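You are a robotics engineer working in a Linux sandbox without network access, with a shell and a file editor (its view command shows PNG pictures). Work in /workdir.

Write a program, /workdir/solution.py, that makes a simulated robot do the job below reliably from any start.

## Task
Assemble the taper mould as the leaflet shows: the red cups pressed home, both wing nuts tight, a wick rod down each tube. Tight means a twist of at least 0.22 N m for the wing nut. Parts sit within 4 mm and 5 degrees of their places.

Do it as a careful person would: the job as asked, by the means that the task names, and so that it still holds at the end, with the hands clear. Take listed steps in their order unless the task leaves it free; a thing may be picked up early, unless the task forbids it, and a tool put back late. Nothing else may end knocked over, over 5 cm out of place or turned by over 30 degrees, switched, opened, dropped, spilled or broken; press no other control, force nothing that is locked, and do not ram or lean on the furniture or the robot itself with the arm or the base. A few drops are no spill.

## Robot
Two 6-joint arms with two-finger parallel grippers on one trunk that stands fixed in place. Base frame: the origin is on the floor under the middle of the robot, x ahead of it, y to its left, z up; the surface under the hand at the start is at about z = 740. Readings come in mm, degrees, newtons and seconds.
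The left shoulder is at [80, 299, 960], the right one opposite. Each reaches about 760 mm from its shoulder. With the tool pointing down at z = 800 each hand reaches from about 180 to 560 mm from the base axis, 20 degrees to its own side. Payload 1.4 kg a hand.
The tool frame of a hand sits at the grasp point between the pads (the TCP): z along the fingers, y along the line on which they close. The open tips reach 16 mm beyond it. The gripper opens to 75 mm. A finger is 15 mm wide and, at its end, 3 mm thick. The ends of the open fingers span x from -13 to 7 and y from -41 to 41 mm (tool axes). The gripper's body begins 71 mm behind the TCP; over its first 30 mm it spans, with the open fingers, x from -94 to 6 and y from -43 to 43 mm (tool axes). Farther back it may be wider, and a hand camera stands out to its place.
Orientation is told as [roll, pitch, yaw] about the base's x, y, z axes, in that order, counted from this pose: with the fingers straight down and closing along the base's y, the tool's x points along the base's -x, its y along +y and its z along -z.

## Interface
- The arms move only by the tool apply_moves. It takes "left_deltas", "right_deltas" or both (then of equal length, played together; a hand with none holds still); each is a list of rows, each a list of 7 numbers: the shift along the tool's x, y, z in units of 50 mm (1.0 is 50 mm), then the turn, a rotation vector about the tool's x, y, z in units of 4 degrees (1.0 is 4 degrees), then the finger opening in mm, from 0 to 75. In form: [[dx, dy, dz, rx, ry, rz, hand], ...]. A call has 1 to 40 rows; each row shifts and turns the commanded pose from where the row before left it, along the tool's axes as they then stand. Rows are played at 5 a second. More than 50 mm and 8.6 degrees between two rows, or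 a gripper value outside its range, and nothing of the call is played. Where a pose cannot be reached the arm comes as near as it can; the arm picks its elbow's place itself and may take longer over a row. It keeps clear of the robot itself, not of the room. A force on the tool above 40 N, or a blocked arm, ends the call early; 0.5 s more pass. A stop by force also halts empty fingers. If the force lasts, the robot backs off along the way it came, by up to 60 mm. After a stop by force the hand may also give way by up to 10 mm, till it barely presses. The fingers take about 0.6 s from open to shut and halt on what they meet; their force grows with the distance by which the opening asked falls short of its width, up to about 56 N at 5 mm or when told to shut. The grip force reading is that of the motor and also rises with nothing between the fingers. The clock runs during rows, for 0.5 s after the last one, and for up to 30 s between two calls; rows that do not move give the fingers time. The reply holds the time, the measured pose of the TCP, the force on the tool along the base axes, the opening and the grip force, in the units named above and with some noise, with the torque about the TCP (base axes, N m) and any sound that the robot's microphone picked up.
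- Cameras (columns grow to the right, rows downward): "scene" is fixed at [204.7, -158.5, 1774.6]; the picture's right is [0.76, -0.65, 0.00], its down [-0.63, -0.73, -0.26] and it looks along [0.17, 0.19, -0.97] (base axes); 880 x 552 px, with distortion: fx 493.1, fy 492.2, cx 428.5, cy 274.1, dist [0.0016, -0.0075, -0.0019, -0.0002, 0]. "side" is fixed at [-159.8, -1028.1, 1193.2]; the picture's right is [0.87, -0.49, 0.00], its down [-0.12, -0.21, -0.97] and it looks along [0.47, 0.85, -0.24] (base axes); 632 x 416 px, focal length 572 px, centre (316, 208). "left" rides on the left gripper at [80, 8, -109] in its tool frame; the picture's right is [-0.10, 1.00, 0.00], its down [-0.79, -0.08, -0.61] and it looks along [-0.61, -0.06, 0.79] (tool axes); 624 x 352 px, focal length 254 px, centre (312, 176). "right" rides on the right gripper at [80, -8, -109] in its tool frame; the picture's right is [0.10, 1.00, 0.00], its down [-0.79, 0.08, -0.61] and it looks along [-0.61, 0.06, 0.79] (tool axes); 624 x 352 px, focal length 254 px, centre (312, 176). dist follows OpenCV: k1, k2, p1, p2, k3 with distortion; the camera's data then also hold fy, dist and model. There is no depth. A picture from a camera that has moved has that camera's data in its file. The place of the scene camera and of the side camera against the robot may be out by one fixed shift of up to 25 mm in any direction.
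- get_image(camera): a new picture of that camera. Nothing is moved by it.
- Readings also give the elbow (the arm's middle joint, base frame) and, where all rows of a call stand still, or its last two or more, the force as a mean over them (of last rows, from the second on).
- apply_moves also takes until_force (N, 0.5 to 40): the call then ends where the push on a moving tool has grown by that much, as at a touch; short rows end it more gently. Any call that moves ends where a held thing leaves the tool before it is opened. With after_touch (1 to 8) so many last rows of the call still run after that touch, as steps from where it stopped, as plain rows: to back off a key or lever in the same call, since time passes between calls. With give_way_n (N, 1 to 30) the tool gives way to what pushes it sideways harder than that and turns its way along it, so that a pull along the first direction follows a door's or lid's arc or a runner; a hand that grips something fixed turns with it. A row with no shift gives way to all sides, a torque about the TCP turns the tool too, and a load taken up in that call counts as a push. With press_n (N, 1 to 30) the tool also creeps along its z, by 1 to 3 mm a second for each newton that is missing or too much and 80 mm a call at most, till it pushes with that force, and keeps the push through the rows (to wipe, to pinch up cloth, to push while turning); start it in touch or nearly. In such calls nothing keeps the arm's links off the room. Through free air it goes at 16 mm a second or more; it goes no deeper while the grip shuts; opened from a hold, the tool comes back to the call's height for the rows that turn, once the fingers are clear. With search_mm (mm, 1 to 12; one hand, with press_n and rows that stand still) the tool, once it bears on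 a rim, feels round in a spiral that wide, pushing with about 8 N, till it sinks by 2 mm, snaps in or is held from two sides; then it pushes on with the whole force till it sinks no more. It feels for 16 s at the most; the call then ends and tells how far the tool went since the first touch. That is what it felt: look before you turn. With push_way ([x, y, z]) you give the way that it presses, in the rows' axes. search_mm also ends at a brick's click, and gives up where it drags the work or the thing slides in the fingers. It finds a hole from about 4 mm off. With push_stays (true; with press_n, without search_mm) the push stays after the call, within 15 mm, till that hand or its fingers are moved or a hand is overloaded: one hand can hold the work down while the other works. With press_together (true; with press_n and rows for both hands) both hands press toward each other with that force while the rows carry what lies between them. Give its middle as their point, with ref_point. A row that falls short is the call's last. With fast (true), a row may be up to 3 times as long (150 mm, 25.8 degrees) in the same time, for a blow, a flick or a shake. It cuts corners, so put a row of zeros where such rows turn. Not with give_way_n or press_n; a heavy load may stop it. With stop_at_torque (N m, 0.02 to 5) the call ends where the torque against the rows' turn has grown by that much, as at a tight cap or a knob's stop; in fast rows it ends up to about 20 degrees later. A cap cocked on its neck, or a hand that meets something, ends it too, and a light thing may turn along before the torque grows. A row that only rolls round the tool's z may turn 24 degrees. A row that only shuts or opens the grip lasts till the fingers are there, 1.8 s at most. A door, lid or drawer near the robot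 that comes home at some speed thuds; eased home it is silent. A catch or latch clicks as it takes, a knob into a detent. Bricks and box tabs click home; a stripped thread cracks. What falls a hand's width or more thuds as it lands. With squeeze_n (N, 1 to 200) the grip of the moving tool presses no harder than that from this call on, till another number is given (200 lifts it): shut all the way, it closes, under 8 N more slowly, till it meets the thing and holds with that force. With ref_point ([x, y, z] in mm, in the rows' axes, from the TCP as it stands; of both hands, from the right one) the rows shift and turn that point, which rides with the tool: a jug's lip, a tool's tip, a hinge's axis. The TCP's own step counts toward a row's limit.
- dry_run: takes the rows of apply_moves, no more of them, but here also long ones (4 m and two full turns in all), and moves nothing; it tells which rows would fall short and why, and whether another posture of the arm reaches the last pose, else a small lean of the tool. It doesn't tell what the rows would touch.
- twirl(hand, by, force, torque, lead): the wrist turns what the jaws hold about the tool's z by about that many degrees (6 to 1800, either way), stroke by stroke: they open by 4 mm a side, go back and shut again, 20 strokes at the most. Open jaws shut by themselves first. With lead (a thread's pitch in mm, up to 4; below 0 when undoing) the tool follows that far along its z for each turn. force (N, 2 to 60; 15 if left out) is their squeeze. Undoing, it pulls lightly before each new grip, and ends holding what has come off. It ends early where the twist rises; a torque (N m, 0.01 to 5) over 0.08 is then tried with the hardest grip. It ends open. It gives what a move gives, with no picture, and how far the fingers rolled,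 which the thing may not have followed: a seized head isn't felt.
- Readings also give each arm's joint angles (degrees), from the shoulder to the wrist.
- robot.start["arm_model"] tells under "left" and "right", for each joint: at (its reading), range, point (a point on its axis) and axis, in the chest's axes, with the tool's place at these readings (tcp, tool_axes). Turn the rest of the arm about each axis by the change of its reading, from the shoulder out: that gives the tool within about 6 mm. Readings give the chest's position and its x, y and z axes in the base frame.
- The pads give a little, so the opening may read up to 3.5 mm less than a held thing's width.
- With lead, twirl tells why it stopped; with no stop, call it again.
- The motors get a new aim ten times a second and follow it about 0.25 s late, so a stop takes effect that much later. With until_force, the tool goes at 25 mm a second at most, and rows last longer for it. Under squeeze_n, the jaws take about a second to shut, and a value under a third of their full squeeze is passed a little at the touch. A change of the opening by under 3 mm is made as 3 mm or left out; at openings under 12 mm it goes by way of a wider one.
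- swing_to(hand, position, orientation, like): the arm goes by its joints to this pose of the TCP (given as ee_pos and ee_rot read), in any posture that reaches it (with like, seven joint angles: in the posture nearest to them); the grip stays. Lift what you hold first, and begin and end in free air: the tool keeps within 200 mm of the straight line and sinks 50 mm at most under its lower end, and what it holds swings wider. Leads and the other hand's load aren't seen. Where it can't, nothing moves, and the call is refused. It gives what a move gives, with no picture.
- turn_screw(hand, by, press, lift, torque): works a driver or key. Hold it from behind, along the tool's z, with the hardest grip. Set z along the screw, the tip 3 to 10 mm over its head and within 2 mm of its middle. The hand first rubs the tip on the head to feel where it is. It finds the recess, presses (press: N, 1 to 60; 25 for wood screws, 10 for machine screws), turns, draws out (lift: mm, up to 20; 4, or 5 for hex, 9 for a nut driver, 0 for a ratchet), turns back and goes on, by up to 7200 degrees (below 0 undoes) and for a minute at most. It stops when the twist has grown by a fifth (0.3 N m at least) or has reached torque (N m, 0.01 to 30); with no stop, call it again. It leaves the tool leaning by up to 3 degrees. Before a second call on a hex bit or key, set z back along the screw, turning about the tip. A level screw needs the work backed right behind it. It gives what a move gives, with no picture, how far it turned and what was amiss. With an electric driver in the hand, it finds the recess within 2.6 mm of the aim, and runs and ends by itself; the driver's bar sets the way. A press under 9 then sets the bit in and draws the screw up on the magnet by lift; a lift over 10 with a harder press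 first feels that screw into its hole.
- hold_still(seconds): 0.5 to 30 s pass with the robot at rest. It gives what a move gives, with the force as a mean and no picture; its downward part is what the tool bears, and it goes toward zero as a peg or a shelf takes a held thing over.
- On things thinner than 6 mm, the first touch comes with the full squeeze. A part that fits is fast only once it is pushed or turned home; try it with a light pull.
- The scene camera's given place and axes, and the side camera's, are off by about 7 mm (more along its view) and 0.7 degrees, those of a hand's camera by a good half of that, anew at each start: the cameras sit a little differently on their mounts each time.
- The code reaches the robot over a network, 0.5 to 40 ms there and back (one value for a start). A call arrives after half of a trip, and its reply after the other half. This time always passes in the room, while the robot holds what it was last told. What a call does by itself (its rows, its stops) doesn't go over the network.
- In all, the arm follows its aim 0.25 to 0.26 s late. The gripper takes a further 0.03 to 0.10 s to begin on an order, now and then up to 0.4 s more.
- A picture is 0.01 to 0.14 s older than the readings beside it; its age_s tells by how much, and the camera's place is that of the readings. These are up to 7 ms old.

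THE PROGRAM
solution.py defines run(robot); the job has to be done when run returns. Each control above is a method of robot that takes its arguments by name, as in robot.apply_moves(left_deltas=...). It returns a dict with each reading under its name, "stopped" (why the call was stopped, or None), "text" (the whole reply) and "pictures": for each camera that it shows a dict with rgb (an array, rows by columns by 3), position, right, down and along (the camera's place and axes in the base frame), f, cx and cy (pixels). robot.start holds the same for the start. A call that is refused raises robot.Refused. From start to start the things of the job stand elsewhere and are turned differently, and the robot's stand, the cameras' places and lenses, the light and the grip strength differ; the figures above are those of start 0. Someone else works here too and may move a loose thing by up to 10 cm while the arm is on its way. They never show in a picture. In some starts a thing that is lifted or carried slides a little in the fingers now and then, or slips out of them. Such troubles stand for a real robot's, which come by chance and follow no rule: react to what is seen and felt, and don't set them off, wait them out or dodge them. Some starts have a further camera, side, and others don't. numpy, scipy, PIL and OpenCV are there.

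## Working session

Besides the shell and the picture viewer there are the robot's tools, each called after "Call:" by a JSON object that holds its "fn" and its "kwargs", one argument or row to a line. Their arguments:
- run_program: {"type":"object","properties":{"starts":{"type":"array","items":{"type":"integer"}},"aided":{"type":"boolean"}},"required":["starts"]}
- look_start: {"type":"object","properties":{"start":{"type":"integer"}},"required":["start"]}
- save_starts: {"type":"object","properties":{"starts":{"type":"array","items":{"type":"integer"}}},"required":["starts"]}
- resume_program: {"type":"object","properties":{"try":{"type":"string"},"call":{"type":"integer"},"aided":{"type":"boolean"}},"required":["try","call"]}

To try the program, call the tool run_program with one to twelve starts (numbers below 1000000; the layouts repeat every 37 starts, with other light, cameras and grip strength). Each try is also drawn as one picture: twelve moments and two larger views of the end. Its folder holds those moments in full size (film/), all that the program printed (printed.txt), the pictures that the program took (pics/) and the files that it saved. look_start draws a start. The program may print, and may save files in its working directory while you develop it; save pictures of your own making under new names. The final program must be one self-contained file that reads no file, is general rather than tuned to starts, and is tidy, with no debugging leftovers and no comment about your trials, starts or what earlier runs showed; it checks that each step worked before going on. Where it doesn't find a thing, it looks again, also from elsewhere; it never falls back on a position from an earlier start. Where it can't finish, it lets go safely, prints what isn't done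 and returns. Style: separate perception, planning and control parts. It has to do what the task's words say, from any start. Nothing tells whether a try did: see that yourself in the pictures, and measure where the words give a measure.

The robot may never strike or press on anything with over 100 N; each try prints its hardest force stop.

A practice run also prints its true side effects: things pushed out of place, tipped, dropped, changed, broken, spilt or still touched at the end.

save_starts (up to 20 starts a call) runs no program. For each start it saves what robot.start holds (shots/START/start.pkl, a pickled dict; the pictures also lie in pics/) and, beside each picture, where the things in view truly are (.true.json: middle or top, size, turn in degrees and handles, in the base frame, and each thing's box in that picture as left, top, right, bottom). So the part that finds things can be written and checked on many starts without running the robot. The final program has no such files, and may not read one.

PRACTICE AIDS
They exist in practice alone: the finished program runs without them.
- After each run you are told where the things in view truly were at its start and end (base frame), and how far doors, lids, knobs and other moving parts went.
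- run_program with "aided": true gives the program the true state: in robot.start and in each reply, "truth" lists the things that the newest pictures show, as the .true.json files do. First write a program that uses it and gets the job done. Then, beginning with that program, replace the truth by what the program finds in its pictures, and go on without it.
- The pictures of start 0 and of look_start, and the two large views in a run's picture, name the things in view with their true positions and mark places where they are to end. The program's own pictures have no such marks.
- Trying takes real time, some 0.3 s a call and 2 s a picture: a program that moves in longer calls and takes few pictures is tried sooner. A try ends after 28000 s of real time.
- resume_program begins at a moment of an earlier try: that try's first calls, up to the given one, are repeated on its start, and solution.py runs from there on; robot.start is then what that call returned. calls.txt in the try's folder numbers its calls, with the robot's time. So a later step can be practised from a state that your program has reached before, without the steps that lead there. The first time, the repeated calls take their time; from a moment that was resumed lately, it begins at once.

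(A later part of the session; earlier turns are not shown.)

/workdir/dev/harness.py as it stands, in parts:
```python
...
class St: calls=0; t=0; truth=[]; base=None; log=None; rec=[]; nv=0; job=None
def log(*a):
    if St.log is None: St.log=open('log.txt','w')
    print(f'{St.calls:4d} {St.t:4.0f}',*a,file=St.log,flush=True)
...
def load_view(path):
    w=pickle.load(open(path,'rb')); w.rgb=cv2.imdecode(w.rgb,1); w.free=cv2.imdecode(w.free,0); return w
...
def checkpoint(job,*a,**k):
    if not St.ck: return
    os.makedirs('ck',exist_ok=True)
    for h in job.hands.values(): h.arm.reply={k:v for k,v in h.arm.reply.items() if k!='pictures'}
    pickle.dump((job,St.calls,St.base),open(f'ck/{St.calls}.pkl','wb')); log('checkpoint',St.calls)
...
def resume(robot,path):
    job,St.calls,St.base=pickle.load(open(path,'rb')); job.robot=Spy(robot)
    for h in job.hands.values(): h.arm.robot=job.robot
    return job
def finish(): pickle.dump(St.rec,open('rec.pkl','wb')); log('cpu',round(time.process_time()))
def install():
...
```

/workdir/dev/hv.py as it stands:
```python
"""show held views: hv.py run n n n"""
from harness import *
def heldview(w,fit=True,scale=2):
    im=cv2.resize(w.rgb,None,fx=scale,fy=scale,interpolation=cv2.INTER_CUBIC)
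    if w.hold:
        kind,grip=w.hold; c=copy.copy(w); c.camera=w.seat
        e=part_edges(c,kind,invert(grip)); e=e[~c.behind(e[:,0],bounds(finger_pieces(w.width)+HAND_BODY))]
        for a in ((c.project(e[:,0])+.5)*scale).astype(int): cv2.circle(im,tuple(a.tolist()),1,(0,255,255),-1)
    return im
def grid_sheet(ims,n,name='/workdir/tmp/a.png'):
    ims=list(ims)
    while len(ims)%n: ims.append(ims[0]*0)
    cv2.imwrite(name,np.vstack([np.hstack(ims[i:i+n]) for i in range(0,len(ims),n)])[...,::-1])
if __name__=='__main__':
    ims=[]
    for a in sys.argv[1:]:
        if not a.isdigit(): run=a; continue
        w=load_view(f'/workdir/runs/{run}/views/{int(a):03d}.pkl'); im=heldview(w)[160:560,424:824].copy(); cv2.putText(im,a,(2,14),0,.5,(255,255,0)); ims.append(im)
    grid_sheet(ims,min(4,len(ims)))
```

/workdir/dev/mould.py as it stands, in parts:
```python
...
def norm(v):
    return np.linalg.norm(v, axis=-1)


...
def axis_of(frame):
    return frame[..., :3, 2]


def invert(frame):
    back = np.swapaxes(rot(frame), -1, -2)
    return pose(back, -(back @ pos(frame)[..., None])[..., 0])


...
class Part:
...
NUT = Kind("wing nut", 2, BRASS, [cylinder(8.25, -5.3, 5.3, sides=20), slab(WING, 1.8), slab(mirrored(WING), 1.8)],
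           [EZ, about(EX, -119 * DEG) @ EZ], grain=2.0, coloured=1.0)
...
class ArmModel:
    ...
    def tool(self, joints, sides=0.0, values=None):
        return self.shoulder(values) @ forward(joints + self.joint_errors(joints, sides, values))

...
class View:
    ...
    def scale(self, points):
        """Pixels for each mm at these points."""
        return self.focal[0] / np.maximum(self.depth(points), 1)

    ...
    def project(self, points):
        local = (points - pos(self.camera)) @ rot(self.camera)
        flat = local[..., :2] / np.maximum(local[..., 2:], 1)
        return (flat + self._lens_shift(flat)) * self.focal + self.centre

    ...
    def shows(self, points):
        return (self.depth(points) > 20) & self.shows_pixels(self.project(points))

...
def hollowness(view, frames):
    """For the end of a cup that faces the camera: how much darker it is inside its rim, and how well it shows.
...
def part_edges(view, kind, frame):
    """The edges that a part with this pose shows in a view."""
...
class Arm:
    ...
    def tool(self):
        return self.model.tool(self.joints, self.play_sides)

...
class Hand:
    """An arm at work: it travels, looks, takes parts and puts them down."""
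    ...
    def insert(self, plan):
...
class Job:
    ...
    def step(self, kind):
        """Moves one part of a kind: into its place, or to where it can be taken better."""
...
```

```bash
cd /workdir; cat > dev/lg.sh <<'E'
#!/bin/bash
# lg.sh run from to [pattern]
grep -E "${4:-sunk|pressed|settled|INTERR|!!|PUT|TAKE|let go|held|Error}" /workdir/runs/$1/log.txt | sed -E 's/cpu[0-9.]+ //; s/ M \[[^]]*\]//; s/ tyaw -?[0-9]+//; s/ n=[0-9]+//; s/ +/ /g; s/\[ /[/g' | awk -v a=$2 -v b=$3 '$1>=a && $1<=b' | cut -c1-${W:-165}
E
chmod +x dev/lg.sh; dev/lg.sh 013_start10 43 66; echo; dev/lg.sh 013_start25 115 170; echo; dev/lg.sh 013_start10 240 400 'sunk|PUT|TAKE|!!|INTERR|let go'
```

```text
 43 88 look16 l 144/157 s1 m[0.1 0. -0. ] hf 32/105 s5 d[-1.4 -0.2 1.4 0.2 -2.9 0. ] held cup [-96.7 50.9 767.6] tilt 0 err [0.3 -0.1 -0.4] ttilt 0
 44 90 PUT 2 cost 0.0 [0. 26. 782.] slant 0
 46 93 look17 l 200/246 s7 m[-0.7 0.5 0.2] hf 37/105 s4 d[-1.3 0. 1.4 0. -2.7 0.1] held cup [-0.6 25.7 801.2] tilt 0 err [1.4 -0.3 -0.8] ttilt 0
 50 102 settled [-0.8 0.2 -2.7] tcp [-0.8 26.1 814.7] sl 0 F [0.5 0. -1.5] w 26.3 g 5
 51 102 look18 l 192/233 s5 m[-0.1 0.6 0.2] hf 33/105 s0 d[0.3 -0.1 -0.1 -0.2 -0.2 -0. ] held cup [-0.7 26.3 794.4] tilt 0 err [0.3 -0.7 -0.6] ttilt 0
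 54 109 settled [-0.5 0.1 -0.1] tcp [-0.5 26.2 817.3] sl 0 F [-0.8 0.6 0.2] w 26.3 g 5
 55 109 look19 l 196/242 s1 m[-0.1 0.3 0.1] hf 42/105 s3 d[-1. -0.2 1.1 -0.2 -2.3 0. ] held cup [-0.5 26.1 797. ] tilt 0 err [0.5 -0.9 -1. ] ttilt 0
 56 113 sunk [1.2 -1. 5.8] tcp [0.9 25.3 803.2] sl 1 F [0.8 -0.3 3.2] w 31.1 g 9
 60 118 !! heard: snap
 61 120 pressed True tcp [0.6 26.2 801.6] sl 1 F [-1.6 0.2 -0.2] w 30.6 g 42
 62 120 let go cup [0.8 26. 781.2] tilt 0 err [0.8 0. -0.8] ttilt 0 tcp [1. 26.3 801.8] sl 1 F [1.5 0.1 -1.5] w 41.6 g 0
 65 128 TAKE right cup [-88.9 -92.8 767.9] tilt 0 err [0.1 0.2 -0.1] ttilt 0 cost 0.7 slant 0 open 48

 118 216 !! heard: snap
 119 218 pressed True tcp [0.1 26.8 801.6] sl 7 F [2. -2. 0.2] w 31.1 g 45
 120 218 let go cup [1.4 27. 781.6] tilt 1 err [1.4 1. -0.4] ttilt 0 tcp [0.5 26.5 801.2] sl 7 F [2. -1.1 0.3] w 42.1 g 0
 122 220 TAKE left cup [-182.3 65.8 756. ] tilt 90 err [-0.3 -0.2 0. ] ttilt 90 cost 24.5 slant 38 open 48
 128 229 settled [-0.2 0.2 0.8] tcp [-186.2 66. 781.5] sl 38 F [-1.2 0.5 0.5] w 48.1 g 0
 129 232 sunk [-0.9 -2.2 3.7] tcp [-187. 63.6 768.4] sl 38 F [0. 0.4 2.6] w 48.1 g 0
 131 234 look36 l 31/31 s3 m[-0. -0. 0.] hf 47/78 s2 d[-0.3 -0.3 1.2 0.2 -0.8 -0.2] held cup [-182.3 63.8 756.2] tilt 90 err [-0.3 -0.2 0.2] ttilt 90
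 132 235 PUT None cost 21.6 [-90. 105. 769.] slant 38
 134 242 look37 l 100/112 s6 m[0.5 -0.1 -0.4] hf 38/65 s3 d[-1. -0.2 1.9 -0.1 -0.9 0.2] held cup [-91.9 105.1 796.1] tilt 90 err [-0.9 0.1 1.1] ttilt 90
 135 244 settled [0.2 -1.8 0.1] tcp [-87.7 107. 791.1] sl 37 F [-0.1 -0.1 -0.7] w 24.8 g 7
 136 247 sunk [-0.8 -1.8 0.7] tcp [-88.6 107. 781.7] sl 38 F [0.2 0.3 0.6] w 24.8 g 7
 137 248 let go cup [-90.8 103.2 769.7] tilt 90 err [-1.8 -0.8 0.7] ttilt 90 tcp [-88. 107.7 781.6] sl 38 F [-0.5 0.4 -0.2] w 41.9 g 0
 138 249 TAKE left cup [-90.8 103.2 769. ] tilt 90 err [-1.8 -0.8 -0. ] ttilt 90 cost 14.1 slant 22 open 48
 140 253 INTERRUPTED the part lies otherwise than it seemed
 140 253 TAKE left cup [-88.5 105.9 768.8] tilt 90 err [0.5 1.9 -0.2] ttilt 90 cost 5.4 slant 45 open 48
 145 261 settled [0.9 -0.2 -0.7] tcp [-96.2 90.4 791.2] sl 46 F [0.8 -0.8 0. ] w 47.8 g 0
 146 264 sunk [0.3 0. 6.5] tcp [-96.8 90.7 782.4] sl 46 F [-0.3 1.6 2.7] w 47.8 g 0
 148 266 look41 l 79/84 s6 m[-0.2 -0.5 -0.5] hf 48/85 s5 d[0.9 0.9 1.5 -0.2 -0.7 0.2] held cup [-86.1 101.9 768. ] tilt 90 err [-0.1 -1.1 -1. ] ttilt 90
 149 268 PUT 0 cost 3.5 [0. -78. 782.] slant 44
 151 274 look42 l 110/147 s3 m[-0.1 -0.3 0.2] hf 39/85 s5 d[0.8 1.1 1.2 0. 0.4 0.1] held cup [-2.8 -77.4 802.9] tilt 0 err [1.2 0.6 0.9] ttilt 178
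 155 283 settled [-1.7 -0.8 -1.3] tcp [-15.3 -75. 810.5] sl 44 F [0. -0.4 0.3] w 26.9 g 4
 156 283 look43 l 108/134 s4 m[0.3 0.2 0.5] hf 43/85 s9 d[0.9 1.3 1.7 1. 0.4 -0.9] held cup [-1.5 -78.8 795.8] tilt 0 err [0.5 0.2 0.8] ttilt 177
 160 292 settled [-1.6 1.7 -2.8] tcp [-15.1 -72.7 809.1] sl 44 F [0.3 0. -0.7] w 26.9 g 4
 161 292 look44 l 103/125 s4 m[0. -0.3 0.4] hf 44/86 s11 d[1.8 1.3 1.4 0.9 -2.2 -0.8] held cup [-1.3 -76.5 794.4] tilt 1 err [1.7 0.5 1.4] ttilt 177
 162 296 sunk [3. -3.3 15.3] tcp [-11.2 -77.2 806.8] sl 45 F [-1.4 1.1 2.9] w 26.9 g 4
 164 300 !! stopped in row 4 (left hand): the arm was blocked; the commanded pose is now the measured one
 164 300 INTERRUPTED stopped in row 4 (left hand): the arm was blocked; the commanded pose is now the measured one

 248 441 sunk [1.9 -2.7 15.6] tcp [-1.1 -78. 864.7] sl 24 F [-1.2 1.5 3.7] w 22.8 g 21
 252 446 let go tube [0.6 -79.2 836.9] tilt 1 tcp [-1.5 -76.8 865. ] sl 24 F [0.3 0.3 -0.7] w 33.7 g 0
 254 447 TAKE left plate [127.1 0.2 770.6] tilt 0 err [0.1 0.2 -0.4] ttilt 0 cost 4.9 slant 45 open 60
 261 460 sunk [1.6 0.7 3.9] tcp [128.9 38.1 779.8] sl 45 F [0.8 -1.2 0.6] w 59.7 g 0
 264 462 PUT 0 cost 1.9 [0. 0. 849.] slant 45
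 277 488 !! heard: pop
 277 488 sunk [0.7 1.2 4.3] tcp [0.5 38.5 857.8] sl 45 F [-0.4 0.4 -0.6] w 43.6 g 42
 278 489 let go plate [0.7 1.2 848.3] tilt 0 err [-0.3 1.2 -0.7] ttilt 0 tcp [0.3 38.4 857.7] sl 45 F [-0.9 -0.2 0.1] w 54.5 g 0
 281 497 TAKE right rod [-26.2 -319.8 810.1] tilt 1 err [-0.2 0.2 0.1] ttilt 1 cost 5.6 slant 45 open 46
 288 509 sunk [-0.1 -0.4 -0.2] tcp [-36.1 -321.4 856.1] sl 45 F [0.2 0.3 -0.6] w 46.0 g 0
 291 514 PUT 3 cost 2.7 [0. 78. 874.] slant 45
 297 528 sunk [8.5 11.4 22.7] tcp [5.1 75.1 891.3] sl 47 F [-0.5 -0.1 1.4] w 29.4 g 17
 298 529 !! heard: thud
 298 529 let go rod [6.5 87.1 845.3] tilt 3 err [-3.5 -3.9 2.3] ttilt 67 tcp [4.2 74.8 890.7] sl 47 F [0.1 0.1 0.8] w 39.4 g 0
 299 531 !! heard: thud
 300 531 TAKE right rod [115.4 -320.2 809.7] tilt 2 err [-0.6 -0.2 -0.3] ttilt 1 cost 4.5 slant 36 open 46
 307 544 sunk [1.8 0.9 2.1] tcp [108.3 -319.6 860. ] sl 36 F [1.2 0.2 0.4] w 45.4 g 0
 310 548 PUT 2 cost 1.7 [0. 26. 874.] slant 38
 318 566 sunk [-0.4 2.2 6.1] tcp [-0.8 19.1 879. ] sl 38 F [-0.3 -0.2 0.8] w 29.5 g 17
 319 567 let go rod [-0.6 27.8 828.8] tilt 0 err [-0.6 0.8 0.8] ttilt 0 tcp [-0.3 18.6 879.1] sl 38 F [0.3 -0.1 0.7] w 39.5 g 0
 321 568 TAKE right rod [44. -320.1 809.5] tilt 1 err [-0. -0.1 -0.5] ttilt 1 cost 3.6 slant 30 open 46
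 328 582 sunk [1.2 0.1 1.8] tcp [39.8 -319.2 865.3] sl 30 F [-0.4 0. -0.3] w 45.5 g 0
 331 585 PUT 1 cost 1.5 [0. -26. 874.] slant 31
 339 604 sunk [0.8 1.5 4.5] tcp [0.2 -28.9 883.3] sl 31 F [-0.4 -1. 0.9] w 29.5 g 16
 340 605 let go rod [0.5 -24.6 827.2] tilt 0 err [0.5 0.4 -0.8] ttilt 0 tcp [0.3 -28.9 883.3] sl 31 F [0.7 -0.7 1.3] w 39.5 g 0
 342 606 TAKE right rod [-95.7 -319.3 809.4] tilt 1 err [0.3 -0.3 -0.6] ttilt 1 cost 3.1 slant 23 open 46
 349 619 sunk [0.7 -0.1 0.2] tcp [-104.6 -319.1 860.1] sl 23 F [0.3 0.5 0. ] w 45.5 g 0
 352 623 PUT 0 cost 1.0 [0. -78. 874.] slant 23
 359 639 sunk [0. 2.7 4.7] tcp [-0.5 -84.7 878.2] sl 23 F [0.7 -0.9 -0.7] w 29.5 g 17
 360 640 let go rod [-0.3 -75.7 827.4] tilt 0 err [2.7 -5.7 0.4] ttilt 7 tcp [-0.3 -85. 878.2] sl 23 F [1.3 0.6 -0.3] w 39.5 g 0
```

```bash
cd /workdir/tmp; cat > ../dev/cv.py <<'E'
"""crop views round a point or truth kind: cv.py run x y z R n n n"""
from hv import *
def crop(v,c,parts=(),R=45,out=200,text='',dim=False):
    p=v.project(np.array(c,float)); k=out/(2*R*v.scale(np.array(c,float)))
    M=np.array([[k,0,out/2-k*p[0]],[0,k,out/2-k*p[1]]]); src=v.rgb.copy()
    if dim: src[v.free==0]//=2
    im=cv2.warpAffine(src,M,(out,out),flags=cv2.INTER_CUBIC)
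    for kind,frame in parts:
        e=part_edges(v,kind,frame); q=v.project(e[:,0])@M[:,:2].T+M[:,2]
        for a in q.round().astype(int):
            if (a>=0).all() and (a<out).all(): im[a[1],a[0]]=(0,255,255)
    cv2.putText(im,text,(2,12),0,.4,(255,255,0)); return im
def V(run,n): return load_view(f'/workdir/runs/{run}/views/{n:03d}.pkl')
if __name__=='__main__':
    run=sys.argv[1]; *c,R=map(float,sys.argv[2:6])
    grid_sheet([crop(V(run,int(n)),c,R=R,text=n) for n in sys.argv[6:]],min(7,len(sys.argv)-6))
E
python3 - <<'E'
import sys; sys.path.insert(0,'/workdir/dev')
from cv import *
r='013_start25'; ims=[]
for n in range(0,45):
    w=V(r,n); c=np.array([-182,66,756.]) if n<37 else np.array([-88,104,769.])
    if n in(37,42,43,44): c=pos(w.tool@invert(w.hold[1]))
    if w.shows(c+[0,0,10]) or n>35:
        if w.scale(c)>0.9:
            P=[Part(k,f) for k,f,pl in w.parts if k is CUP and norm(pos(f)-c)<12]
            if w.hold and w.hold[0] is CUP and n>35: P=[Part(CUP,w.tool@invert(w.hold[1]))]
            t=''
            if P: w.free[:]=1; s,sh=hollowness(w,P[0].frame[None]); t=f'{s[0]:.2f} {sh[0]:.2f} ax{axis_of(P[0].frame).round(1)}'
            ims.append(crop(w,c,R=32,text=f'{n} '+t))
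grid_sheet(ims,7)
E
```

```text
/workdir/dev/mould.py:820: RuntimeWarning: invalid value encountered in cast
  view.likenesses = {name: np.clip(margin * 1500, -50, 100).astype(np.int8) for name, margin in margins.items()}
```

View /workdir/tmp/a.png

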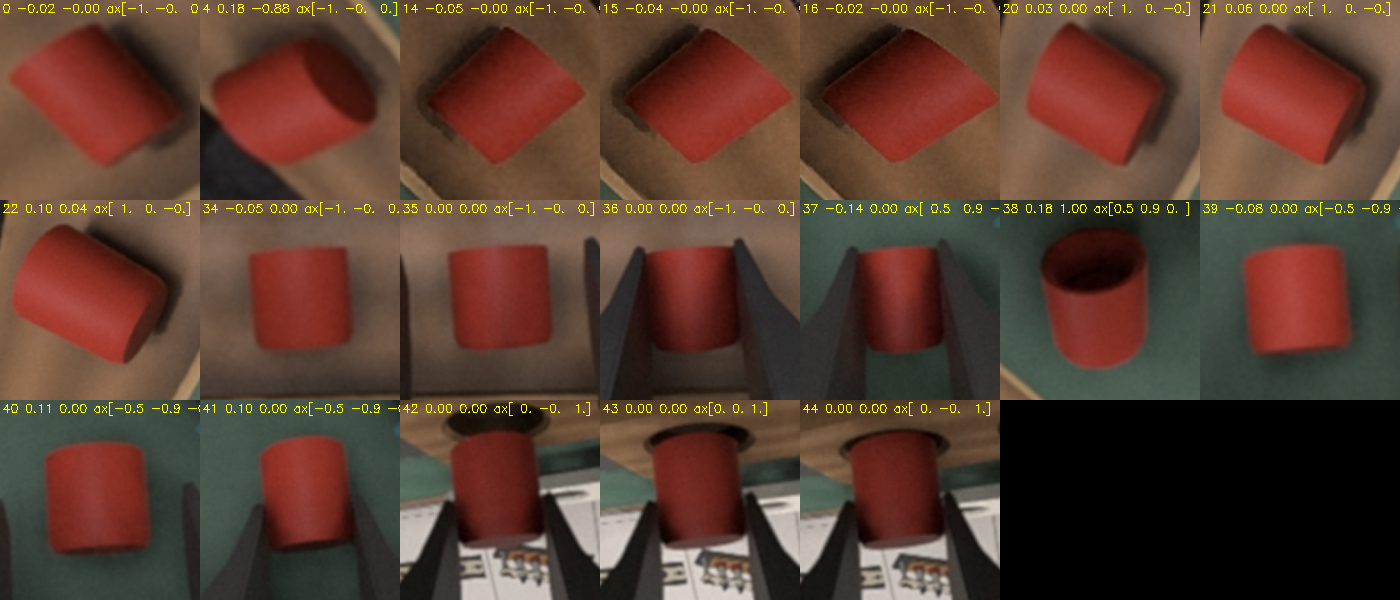

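```bash
cd /workdir; ls runs/013_start21/ck; cat > solution.py <<'E'
import sys
sys.path.insert(0,'/workdir/dev')
from harness import *
install()
def run(robot):
    job=resume(robot,'/workdir/runs/013_start21/ck/302.pkl')
    class Done(Exception): pass
    def insert(h,plan): St.plan=plan; raise Done
    Hand.insert=insert
    try:
        for n in range(7):
            try: job.step(NUT)
            except Interrupted as e: log('INTERRUPTED',e)
    except Done: checkpoint(job)
    except Exception as e:
        log(traceback.format_exc()); print(repr(e))
    finish()
E
```

```text
168.pkl
277.pkl
302.pkl
34.pkl
391.pkl
```

Call:
{"fn": "resume_program", "kwargs": {
  "try": "013_start21",
  "call": 302,
  "aided": true
}}

```text
start 21: the program ran to its end; ended at 612 s after 20 calls; force stops 0; side effects: none; picture: runs/014_start21/film.png
truly, at the start (base frame, mm): mould tube middle [307.0, 32.0, 794.0], turned -78.0 degrees; wick rod middle [314.0, -290.0, 810.0], turned -90.0 degrees; mould tube middle [302.0, 103.0, 794.0], turned 42.0 degrees; wick rod middle [384.0, -291.0, 810.0], turned -90.0 degrees; mould tube middle [350.0, 403.0, 794.0], turned 107.0 degrees; wick rod middle [454.0, -290.0, 810.0], turned -90.0 degrees; mould tube middle [471.0, 233.0, 794.0], turned 96.0 degrees; wick rod middle [526.0, -290.0, 810.0], turned -90.0 degrees; guide plate middle [537.0, 30.0, 771.0], turned -90.0 degrees; tip cup middle [310.0, 187.0, 768.0], turned 26.0 degrees; tip cup middle [472.0, 374.0, 768.0], turned 51.0 degrees; tip cup middle [568.0, 440.0, 756.0], turned 0.0 degrees; tip cup middle [571.0, 347.0, 768.0], turned 150.0 degrees; wing nut middle [306.0, -217.0, 760.0], turned 176.0 degrees; wing nut middle [364.0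, -210.0, 760.0], turned 123.0 degrees; mould base middle [410.0, 30.0, 812.0], turned -90.0 degrees
truly, at the end (base frame, mm): mould tube middle [376.0, -77.0, 788.0], turned -18.0 degrees; wick rod middle [314.0, -290.0, 810.0], turned -90.0 degrees; mould tube middle [373.0, 124.0, 789.0], turned 78.0 degrees; wick rod middle [384.0, -291.0, 810.0], turned -90.0 degrees; mould tube middle [395.0, 17.0, 826.0], turned 74.0 degrees; wick rod middle [454.0, -290.0, 810.0], turned -90.0 degrees; mould tube middle [410.0, 56.0, 826.0], turned 67.0 degrees; wick rod middle [526.0, -290.0, 810.0], turned -90.0 degrees; guide plate middle [410.0, 30.0, 862.0], turned -90.0 degrees; tip cup middle [410.0, 4.0, 782.0], turned 20.0 degrees; tip cup middle [410.0, 108.0, 782.0], turned -4.0 degrees; tip cup middle [410.0, -48.0, 782.0], turned 162.0 degrees; tip cup middle [410.0, 56.0, 782.0], turned 130.0 degrees; wing nut middle [306.0, -217.0, 760.0], turned 176.0 degrees; wing nut middle [364.0, -210.0, 760.0], turned 123.0 degrees; green work board middle [420.0, 30.0, 769.0], turned -90.0 degrees
```

```bash
cd /workdir; ls runs/014_start21 runs/014_start21/ck 2>/dev/null; dev/lg.sh 014_start21 300 400; tail -n 5 runs/014_start21/log.txt | cut -c1-200; dev/lg.sh 013_start21 300 330 'sunk|PUT|TAKE|!!|INTERR|let go'
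```

```text
runs/014_start21:
calls.txt
film
film.png
log.txt
mould_used.py
pics
printed.txt
rec.pkl
solution.py
views
 303 560 TAKE right nut [-46. -240.2 760.2] tilt 96 err [0. -0.2 0.2] ttilt 95 cost 33.5 slant 32 open 50
 305 563 INTERRUPTED the part lies otherwise than it seemed
 305 563 TAKE right nut [-103.6 -247. 759.2] tilt 121 err [0.4 0. -0.8] ttilt 119 cost 34.5 slant 16 open 51
 307 571 INTERRUPTED the part lies otherwise than it seemed
 307 571 TAKE right nut [-103.8 -247.1 759.8] tilt 119 err [0.2 -0.1 -0.2] ttilt 119 cost 32.4 slant 0 open 50
 309 577 INTERRUPTED the part lies otherwise than it seemed
 309 577 TAKE right nut [-103.8 -247. 759.8] tilt 118 err [0.2 -0. -0.2] ttilt 119 cost 32.3 slant 0 open 50
 311 584 INTERRUPTED the part lies otherwise than it seemed
 311 584 TAKE right nut [-103.8 -247. 759.8] tilt 117 err [0.2 0. -0.2] ttilt 119 cost 32.2 slant 0 open 50
 315 592 INTERRUPTED the part lies otherwise than it seemed
 315 592 TAKE right nut [-103.8 -247. 759.6] tilt 118 err [0.2 0. -0.4] ttilt 119 cost 32.3 slant 0 open 50
 317 598 INTERRUPTED the part lies otherwise than it seemed
 318 603 TAKE left nut [-103.9 -247. 759.9] tilt 116 err [0.1 -0. -0.1] ttilt 119 cost 18.2 slant 49 open 54
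 322 612 INTERRUPTED the part lies otherwise than it seemed
 320  610   look7 l 50/85 s7 m[ 0.6 -0.2 -0.1] cpu0.4 n=02024
 320  610   revised nut [-104.  -247.3  760.4] tilt 117 err [-0.  -0.3  0.4] ttilt 119 tyaw 176
 322  612   look8 l 87/93 s8 m[ 0.7 -0.4 -0.1] cpu0.9 n=03024
 322  612 INTERRUPTED the part lies otherwise than it seemed
 322  612 cpu 36
 300 546 let go plate [-0.6 -0. 869.2] tilt 1 err [-0.6 -0. 6.2] ttilt 15 tcp [0.9 7. 880.6] sl 31 F [0.2 -0.7 -0.2] w 53.6 g 0
 303 554 TAKE right rod [114.9 -320.4 809.7] tilt 2 err [-1.1 -0.4 -0.3] ttilt 1 cost 3.7 slant 36 open 46
 310 567 sunk [1.1 1. 1.4] tcp [110.5 -319.5 864.9] sl 36 F [-0.5 -0.2 0.4] w 46.4 g 0
 313 571 PUT 3 cost 1.3 [0. 78. 874.] slant 38
 326 598 sunk [-0.5 1.2 4.9] tcp [-1.3 73.3 882.7] sl 38 F [-0.7 -0.2 -0.2] w 29.2 g 16
 327 599 !! heard: thud
 327 599 let go rod [-0.9 79.2 827.6] tilt 0 err [1.1 8.2 1.6] ttilt 9 tcp [-1.9 73.8 882.7] sl 38 F [-0.5 -0.9 0.2] w 40.3 g 0
 328 601 !! heard: thud
 329 601 TAKE right rod [43.4 -319.3 809.7] tilt 0 err [-0.6 0.7 -0.3] ttilt 1 cost 3.1 slant 30 open 46
```

```bash
cd /workdir && wc -l dev/src/*.py && cat solution.py && cat dev/harness.py
```

```text
   126 dev/src/a_geometry.py
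   158 dev/src/b_shapes.py
   163 dev/src/c_kinematics.py
   236 dev/src/d_edges.py
   106 dev/src/e_board.py
   317 dev/src/f_parts.py
   104 dev/src/g_workspace.py
   107 dev/src/h_clearance.py
   317 dev/src/i_plans.py
   182 dev/src/m_arm.py
   124 dev/src/n_hand.py
    69 dev/src/p_job.py
  2009 total
import sys
sys.path.insert(0,'/workdir/dev')
from harness import *
install()
def run(robot):
    job=resume(robot,'/workdir/runs/013_start21/ck/302.pkl')
    class Done(Exception): pass
    def insert(h,plan): St.plan=plan; raise Done
    Hand.insert=insert
    try:
        for n in range(7):
            try: job.step(NUT)
            except Interrupted as e: log('INTERRUPTED',e)
    except Done: checkpoint(job)
    except Exception as e:
        log(traceback.format_exc()); print(repr(e))
    finish()
"""dev harness: logging, checkpoints, truth comparison"""
import sys,pickle,time,os,traceback,functools
sys.path.insert(0,'/workdir/dev')
import importlib.util,shutil
if not os.path.exists('mould.py') and os.getcwd()!='/workdir': shutil.copy('/workdir/dev/mould.py','mould_used.py')
import mould
from mould import *
cv2.setNumThreads(1)
np.set_printoptions(precision=1,suppress=True,linewidth=220)
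NAME={'cup':CUP,'tube':TUBE,'nut':NUT,'rod':ROD,'plate':PLATE}
KN={k.name:k for k in KINDS}
Kind.__reduce__=lambda self:(kind_named,(self.name,))
def kind_named(n): return KN[n]
class St: calls=0; t=0; truth=[]; base=None; log=None; rec=[]; nv=0; job=None
def log(*a):
    if St.log is None: St.log=open('log.txt','w')
    print(f'{St.calls:4d} {St.t:4.0f}',*a,file=St.log,flush=True)
class Spy:
    def __init__(s,r): s.r=r; s.start=r.start; s.Refused=r.Refused; s.note(r.start)
    def note(s,rep):
        St.t=rep.get('t',St.t) or St.t
        T=rep.get('truth')
        if T is not None and St.base is not None:
            T=T['things'] if isinstance(T,dict) else T
            St.truth=[(next((k for n,k in NAME.items() if n in t['name']),None),np.array(t['centre'])-St.base,t['yaw'],t['tilt']) for t in T]
    def __getattr__(s,n):
        if n=='r': raise AttributeError
        f=getattr(s.r,n)
        def g(**k):
            rep=f(**k); St.calls+=1; s.note(rep)
            snd=[l for l in rep['text'].split('\n') if l.startswith('heard')]
            if snd or rep.get('stopped'): log('   !!',rep.get('stopped') or '',*snd)
            return rep
        return g
    def __reduce__(s): return (int,(0,))
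def centre(kind,frame): V=kind.vertices; return carry(frame,(V.min(0)+V.max(0))/2)
def vs_truth(kind,frame):
    c=centre(kind,frame); L=[t for t in St.truth if t[0] is kind]
    s=f'{kind.name.split()[-1]} {c} tilt {angle_between(axis_of(frame),EZ)/DEG:.0f}'
    if L:
        t=min(L,key=lambda t:norm(t[1]-c))
        if norm(t[1]-c)<40: s+=f' err {c-t[1]} ttilt {t[3]} tyaw {t[2]:.0f}'
    return s
def state(a):
    return f'tcp {pos(a.tool)} sl {slant(a.tool)/DEG:.0f} F {a.force} M {(a.moment*100).round().astype(int)} w {a.width} g {a.grip_force:.0f}'
def wrap(cls,name,after=None,before=None):
    if not hasattr(cls,name): return
    f=getattr(cls,name)
    @functools.wraps(f)
    def g(self,*a,**k):
        if before: before(self,*a,**k)
        t0=time.process_time(); r=f(self,*a,**k); St.cpu=time.process_time()-t0
        if after: after(self,r,*a,**k)
        return r
    setattr(cls,name,g)
def held(h): return ' held '+vs_truth(h.part.kind,h.arm.tool@invert(h.grip)) if h.part else ''
def after_observe(h,v,*a,**k):
    f=getattr(v,'fit',None); s=f'  look{St.nv} {h.arm.side[0]} '+(f'{f.found}/{f.sought} s{f.surprise:.0f} m{pos(v.camera@invert(h.arm.model.seat()))-pos(h.arm.tool)}' if f else '')+f' cpu{St.cpu:.1f}'
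    if h.part and hasattr(v,'held'): s+=f' hf {v.held.found}/{v.held.sought} s{v.held.surprise:.0f} d{difference(v.held.frame,invert(h.grip))/[1,1,1,DEG,DEG,DEG]}'+held(h)
    log(s+' n='+''.join(str(len(h.workspace.loose(k))) for k in(CUP,TUBE,PLATE,NUT,ROD)))
    os.makedirs('views',exist_ok=True)
    w=copy.copy(v); w.likenesses={}; w.rgb=cv2.imencode('.png',v.rgb)[1]; w.free=cv2.imencode('.png',v.free)[1]
    w.side,w.width,w.seat,w.tool,w.truth=h.arm.side,h.arm.width,h.arm.model.seat(),h.arm.tool,St.truth
    w.hold=(h.part.kind,h.grip) if h.part else None; w.parts=[(p.kind,p.frame,p.place) for p in h.workspace.parts]
    pickle.dump(w,open(f'views/{St.nv:03d}.pkl','wb')); St.nv+=1
def load_view(path):
    w=pickle.load(open(path,'rb')); w.rgb=cv2.imdecode(w.rgb,1); w.free=cv2.imdecode(w.free,0); return w
def after_play(a,r,*x,**k): St.rec.append((St.calls,St.t,a.side,a.command,a.joints,a.bias,a.force,a.moment,a.width,a.tool))
def checkpoint(job,*a,**k):
    if not St.ck: return
    os.makedirs('ck',exist_ok=True)
    for h in job.hands.values(): h.arm.reply={k:v for k,v in h.arm.reply.items() if k!='pictures'}
    pickle.dump((job,St.calls,St.base),open(f'ck/{St.calls}.pkl','wb')); log('checkpoint',St.calls)
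St.ck=True
View.__getstate__=lambda v:{**v.__dict__,'likenesses':{}}
def resume(robot,path):
    job,St.calls,St.base=pickle.load(open(path,'rb')); job.robot=Spy(robot)
    for h in job.hands.values(): h.arm.robot=job.robot
    return job
def finish(): pickle.dump(St.rec,open('rec.pkl','wb')); log('cpu',round(time.process_time()))
def install():
    wrap(Hand,'observe',after_observe); wrap(Arm,'play',after_play)
    wrap(Arm,'settle',lambda a,r,g,p=(0,0,0),**k:log('  settled',carry(a.tool,p)-carry(g,p),state(a)))
    wrap(Arm,'sink',lambda a,r,g,p=(0,0,0),*x,**k:log('  sunk',carry(a.tool,p)-carry(g,p),state(a)))
    wrap(Hand,'take',lambda h,r,p:log(' took',state(h.arm)),lambda h,p:log('TAKE',p.side,vs_truth(p.part.kind,p.part.frame),f'cost {p.cost:.1f} slant {slant(p.tool)/DEG:.0f} open {p.opening:.0f}'))
    wrap(Planner,'revised',lambda P,r,p:log('  revised',vs_truth(p.part.kind,p.part.frame)))
    wrap(Planner,'plan_taking',lambda P,r,*a,**k:log(f'planned cpu{St.cpu:.1f} {r.cost:.1f}'))
    wrap(Planner,'plan_putting',lambda P,r,s,p,g:log(f' PUT {r.place} cost {r.cost:.1f} cpu{St.cpu:.1f}',*( (pos(r.goal),f'slant {slant(r.goal@g)/DEG:.0f}') if r.goal is not None else ())))
    wrap(Hand,'press',lambda h,r,*a,**k:log('  pressed',r,state(h.arm)))
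    wrap(Hand,'let_go',lambda h,r,*a,**k:log('  let go',vs_truth(r.kind,r.frame),state(h.arm)))
def spy(robot):
    T=robot.start.get('truth')
    if T is not None:
        T=T['things'] if isinstance(T,dict) else T
        c=[t for t in T if t['name']=='guide plate'][0]['centre']; St.base=np.array([c[0]-127,c[1],0.])
    return Spy(robot)
def inventory(job):
    for p in job.workspace.parts: log('   *',p.place,vs_truth(p.kind,p.frame))
```

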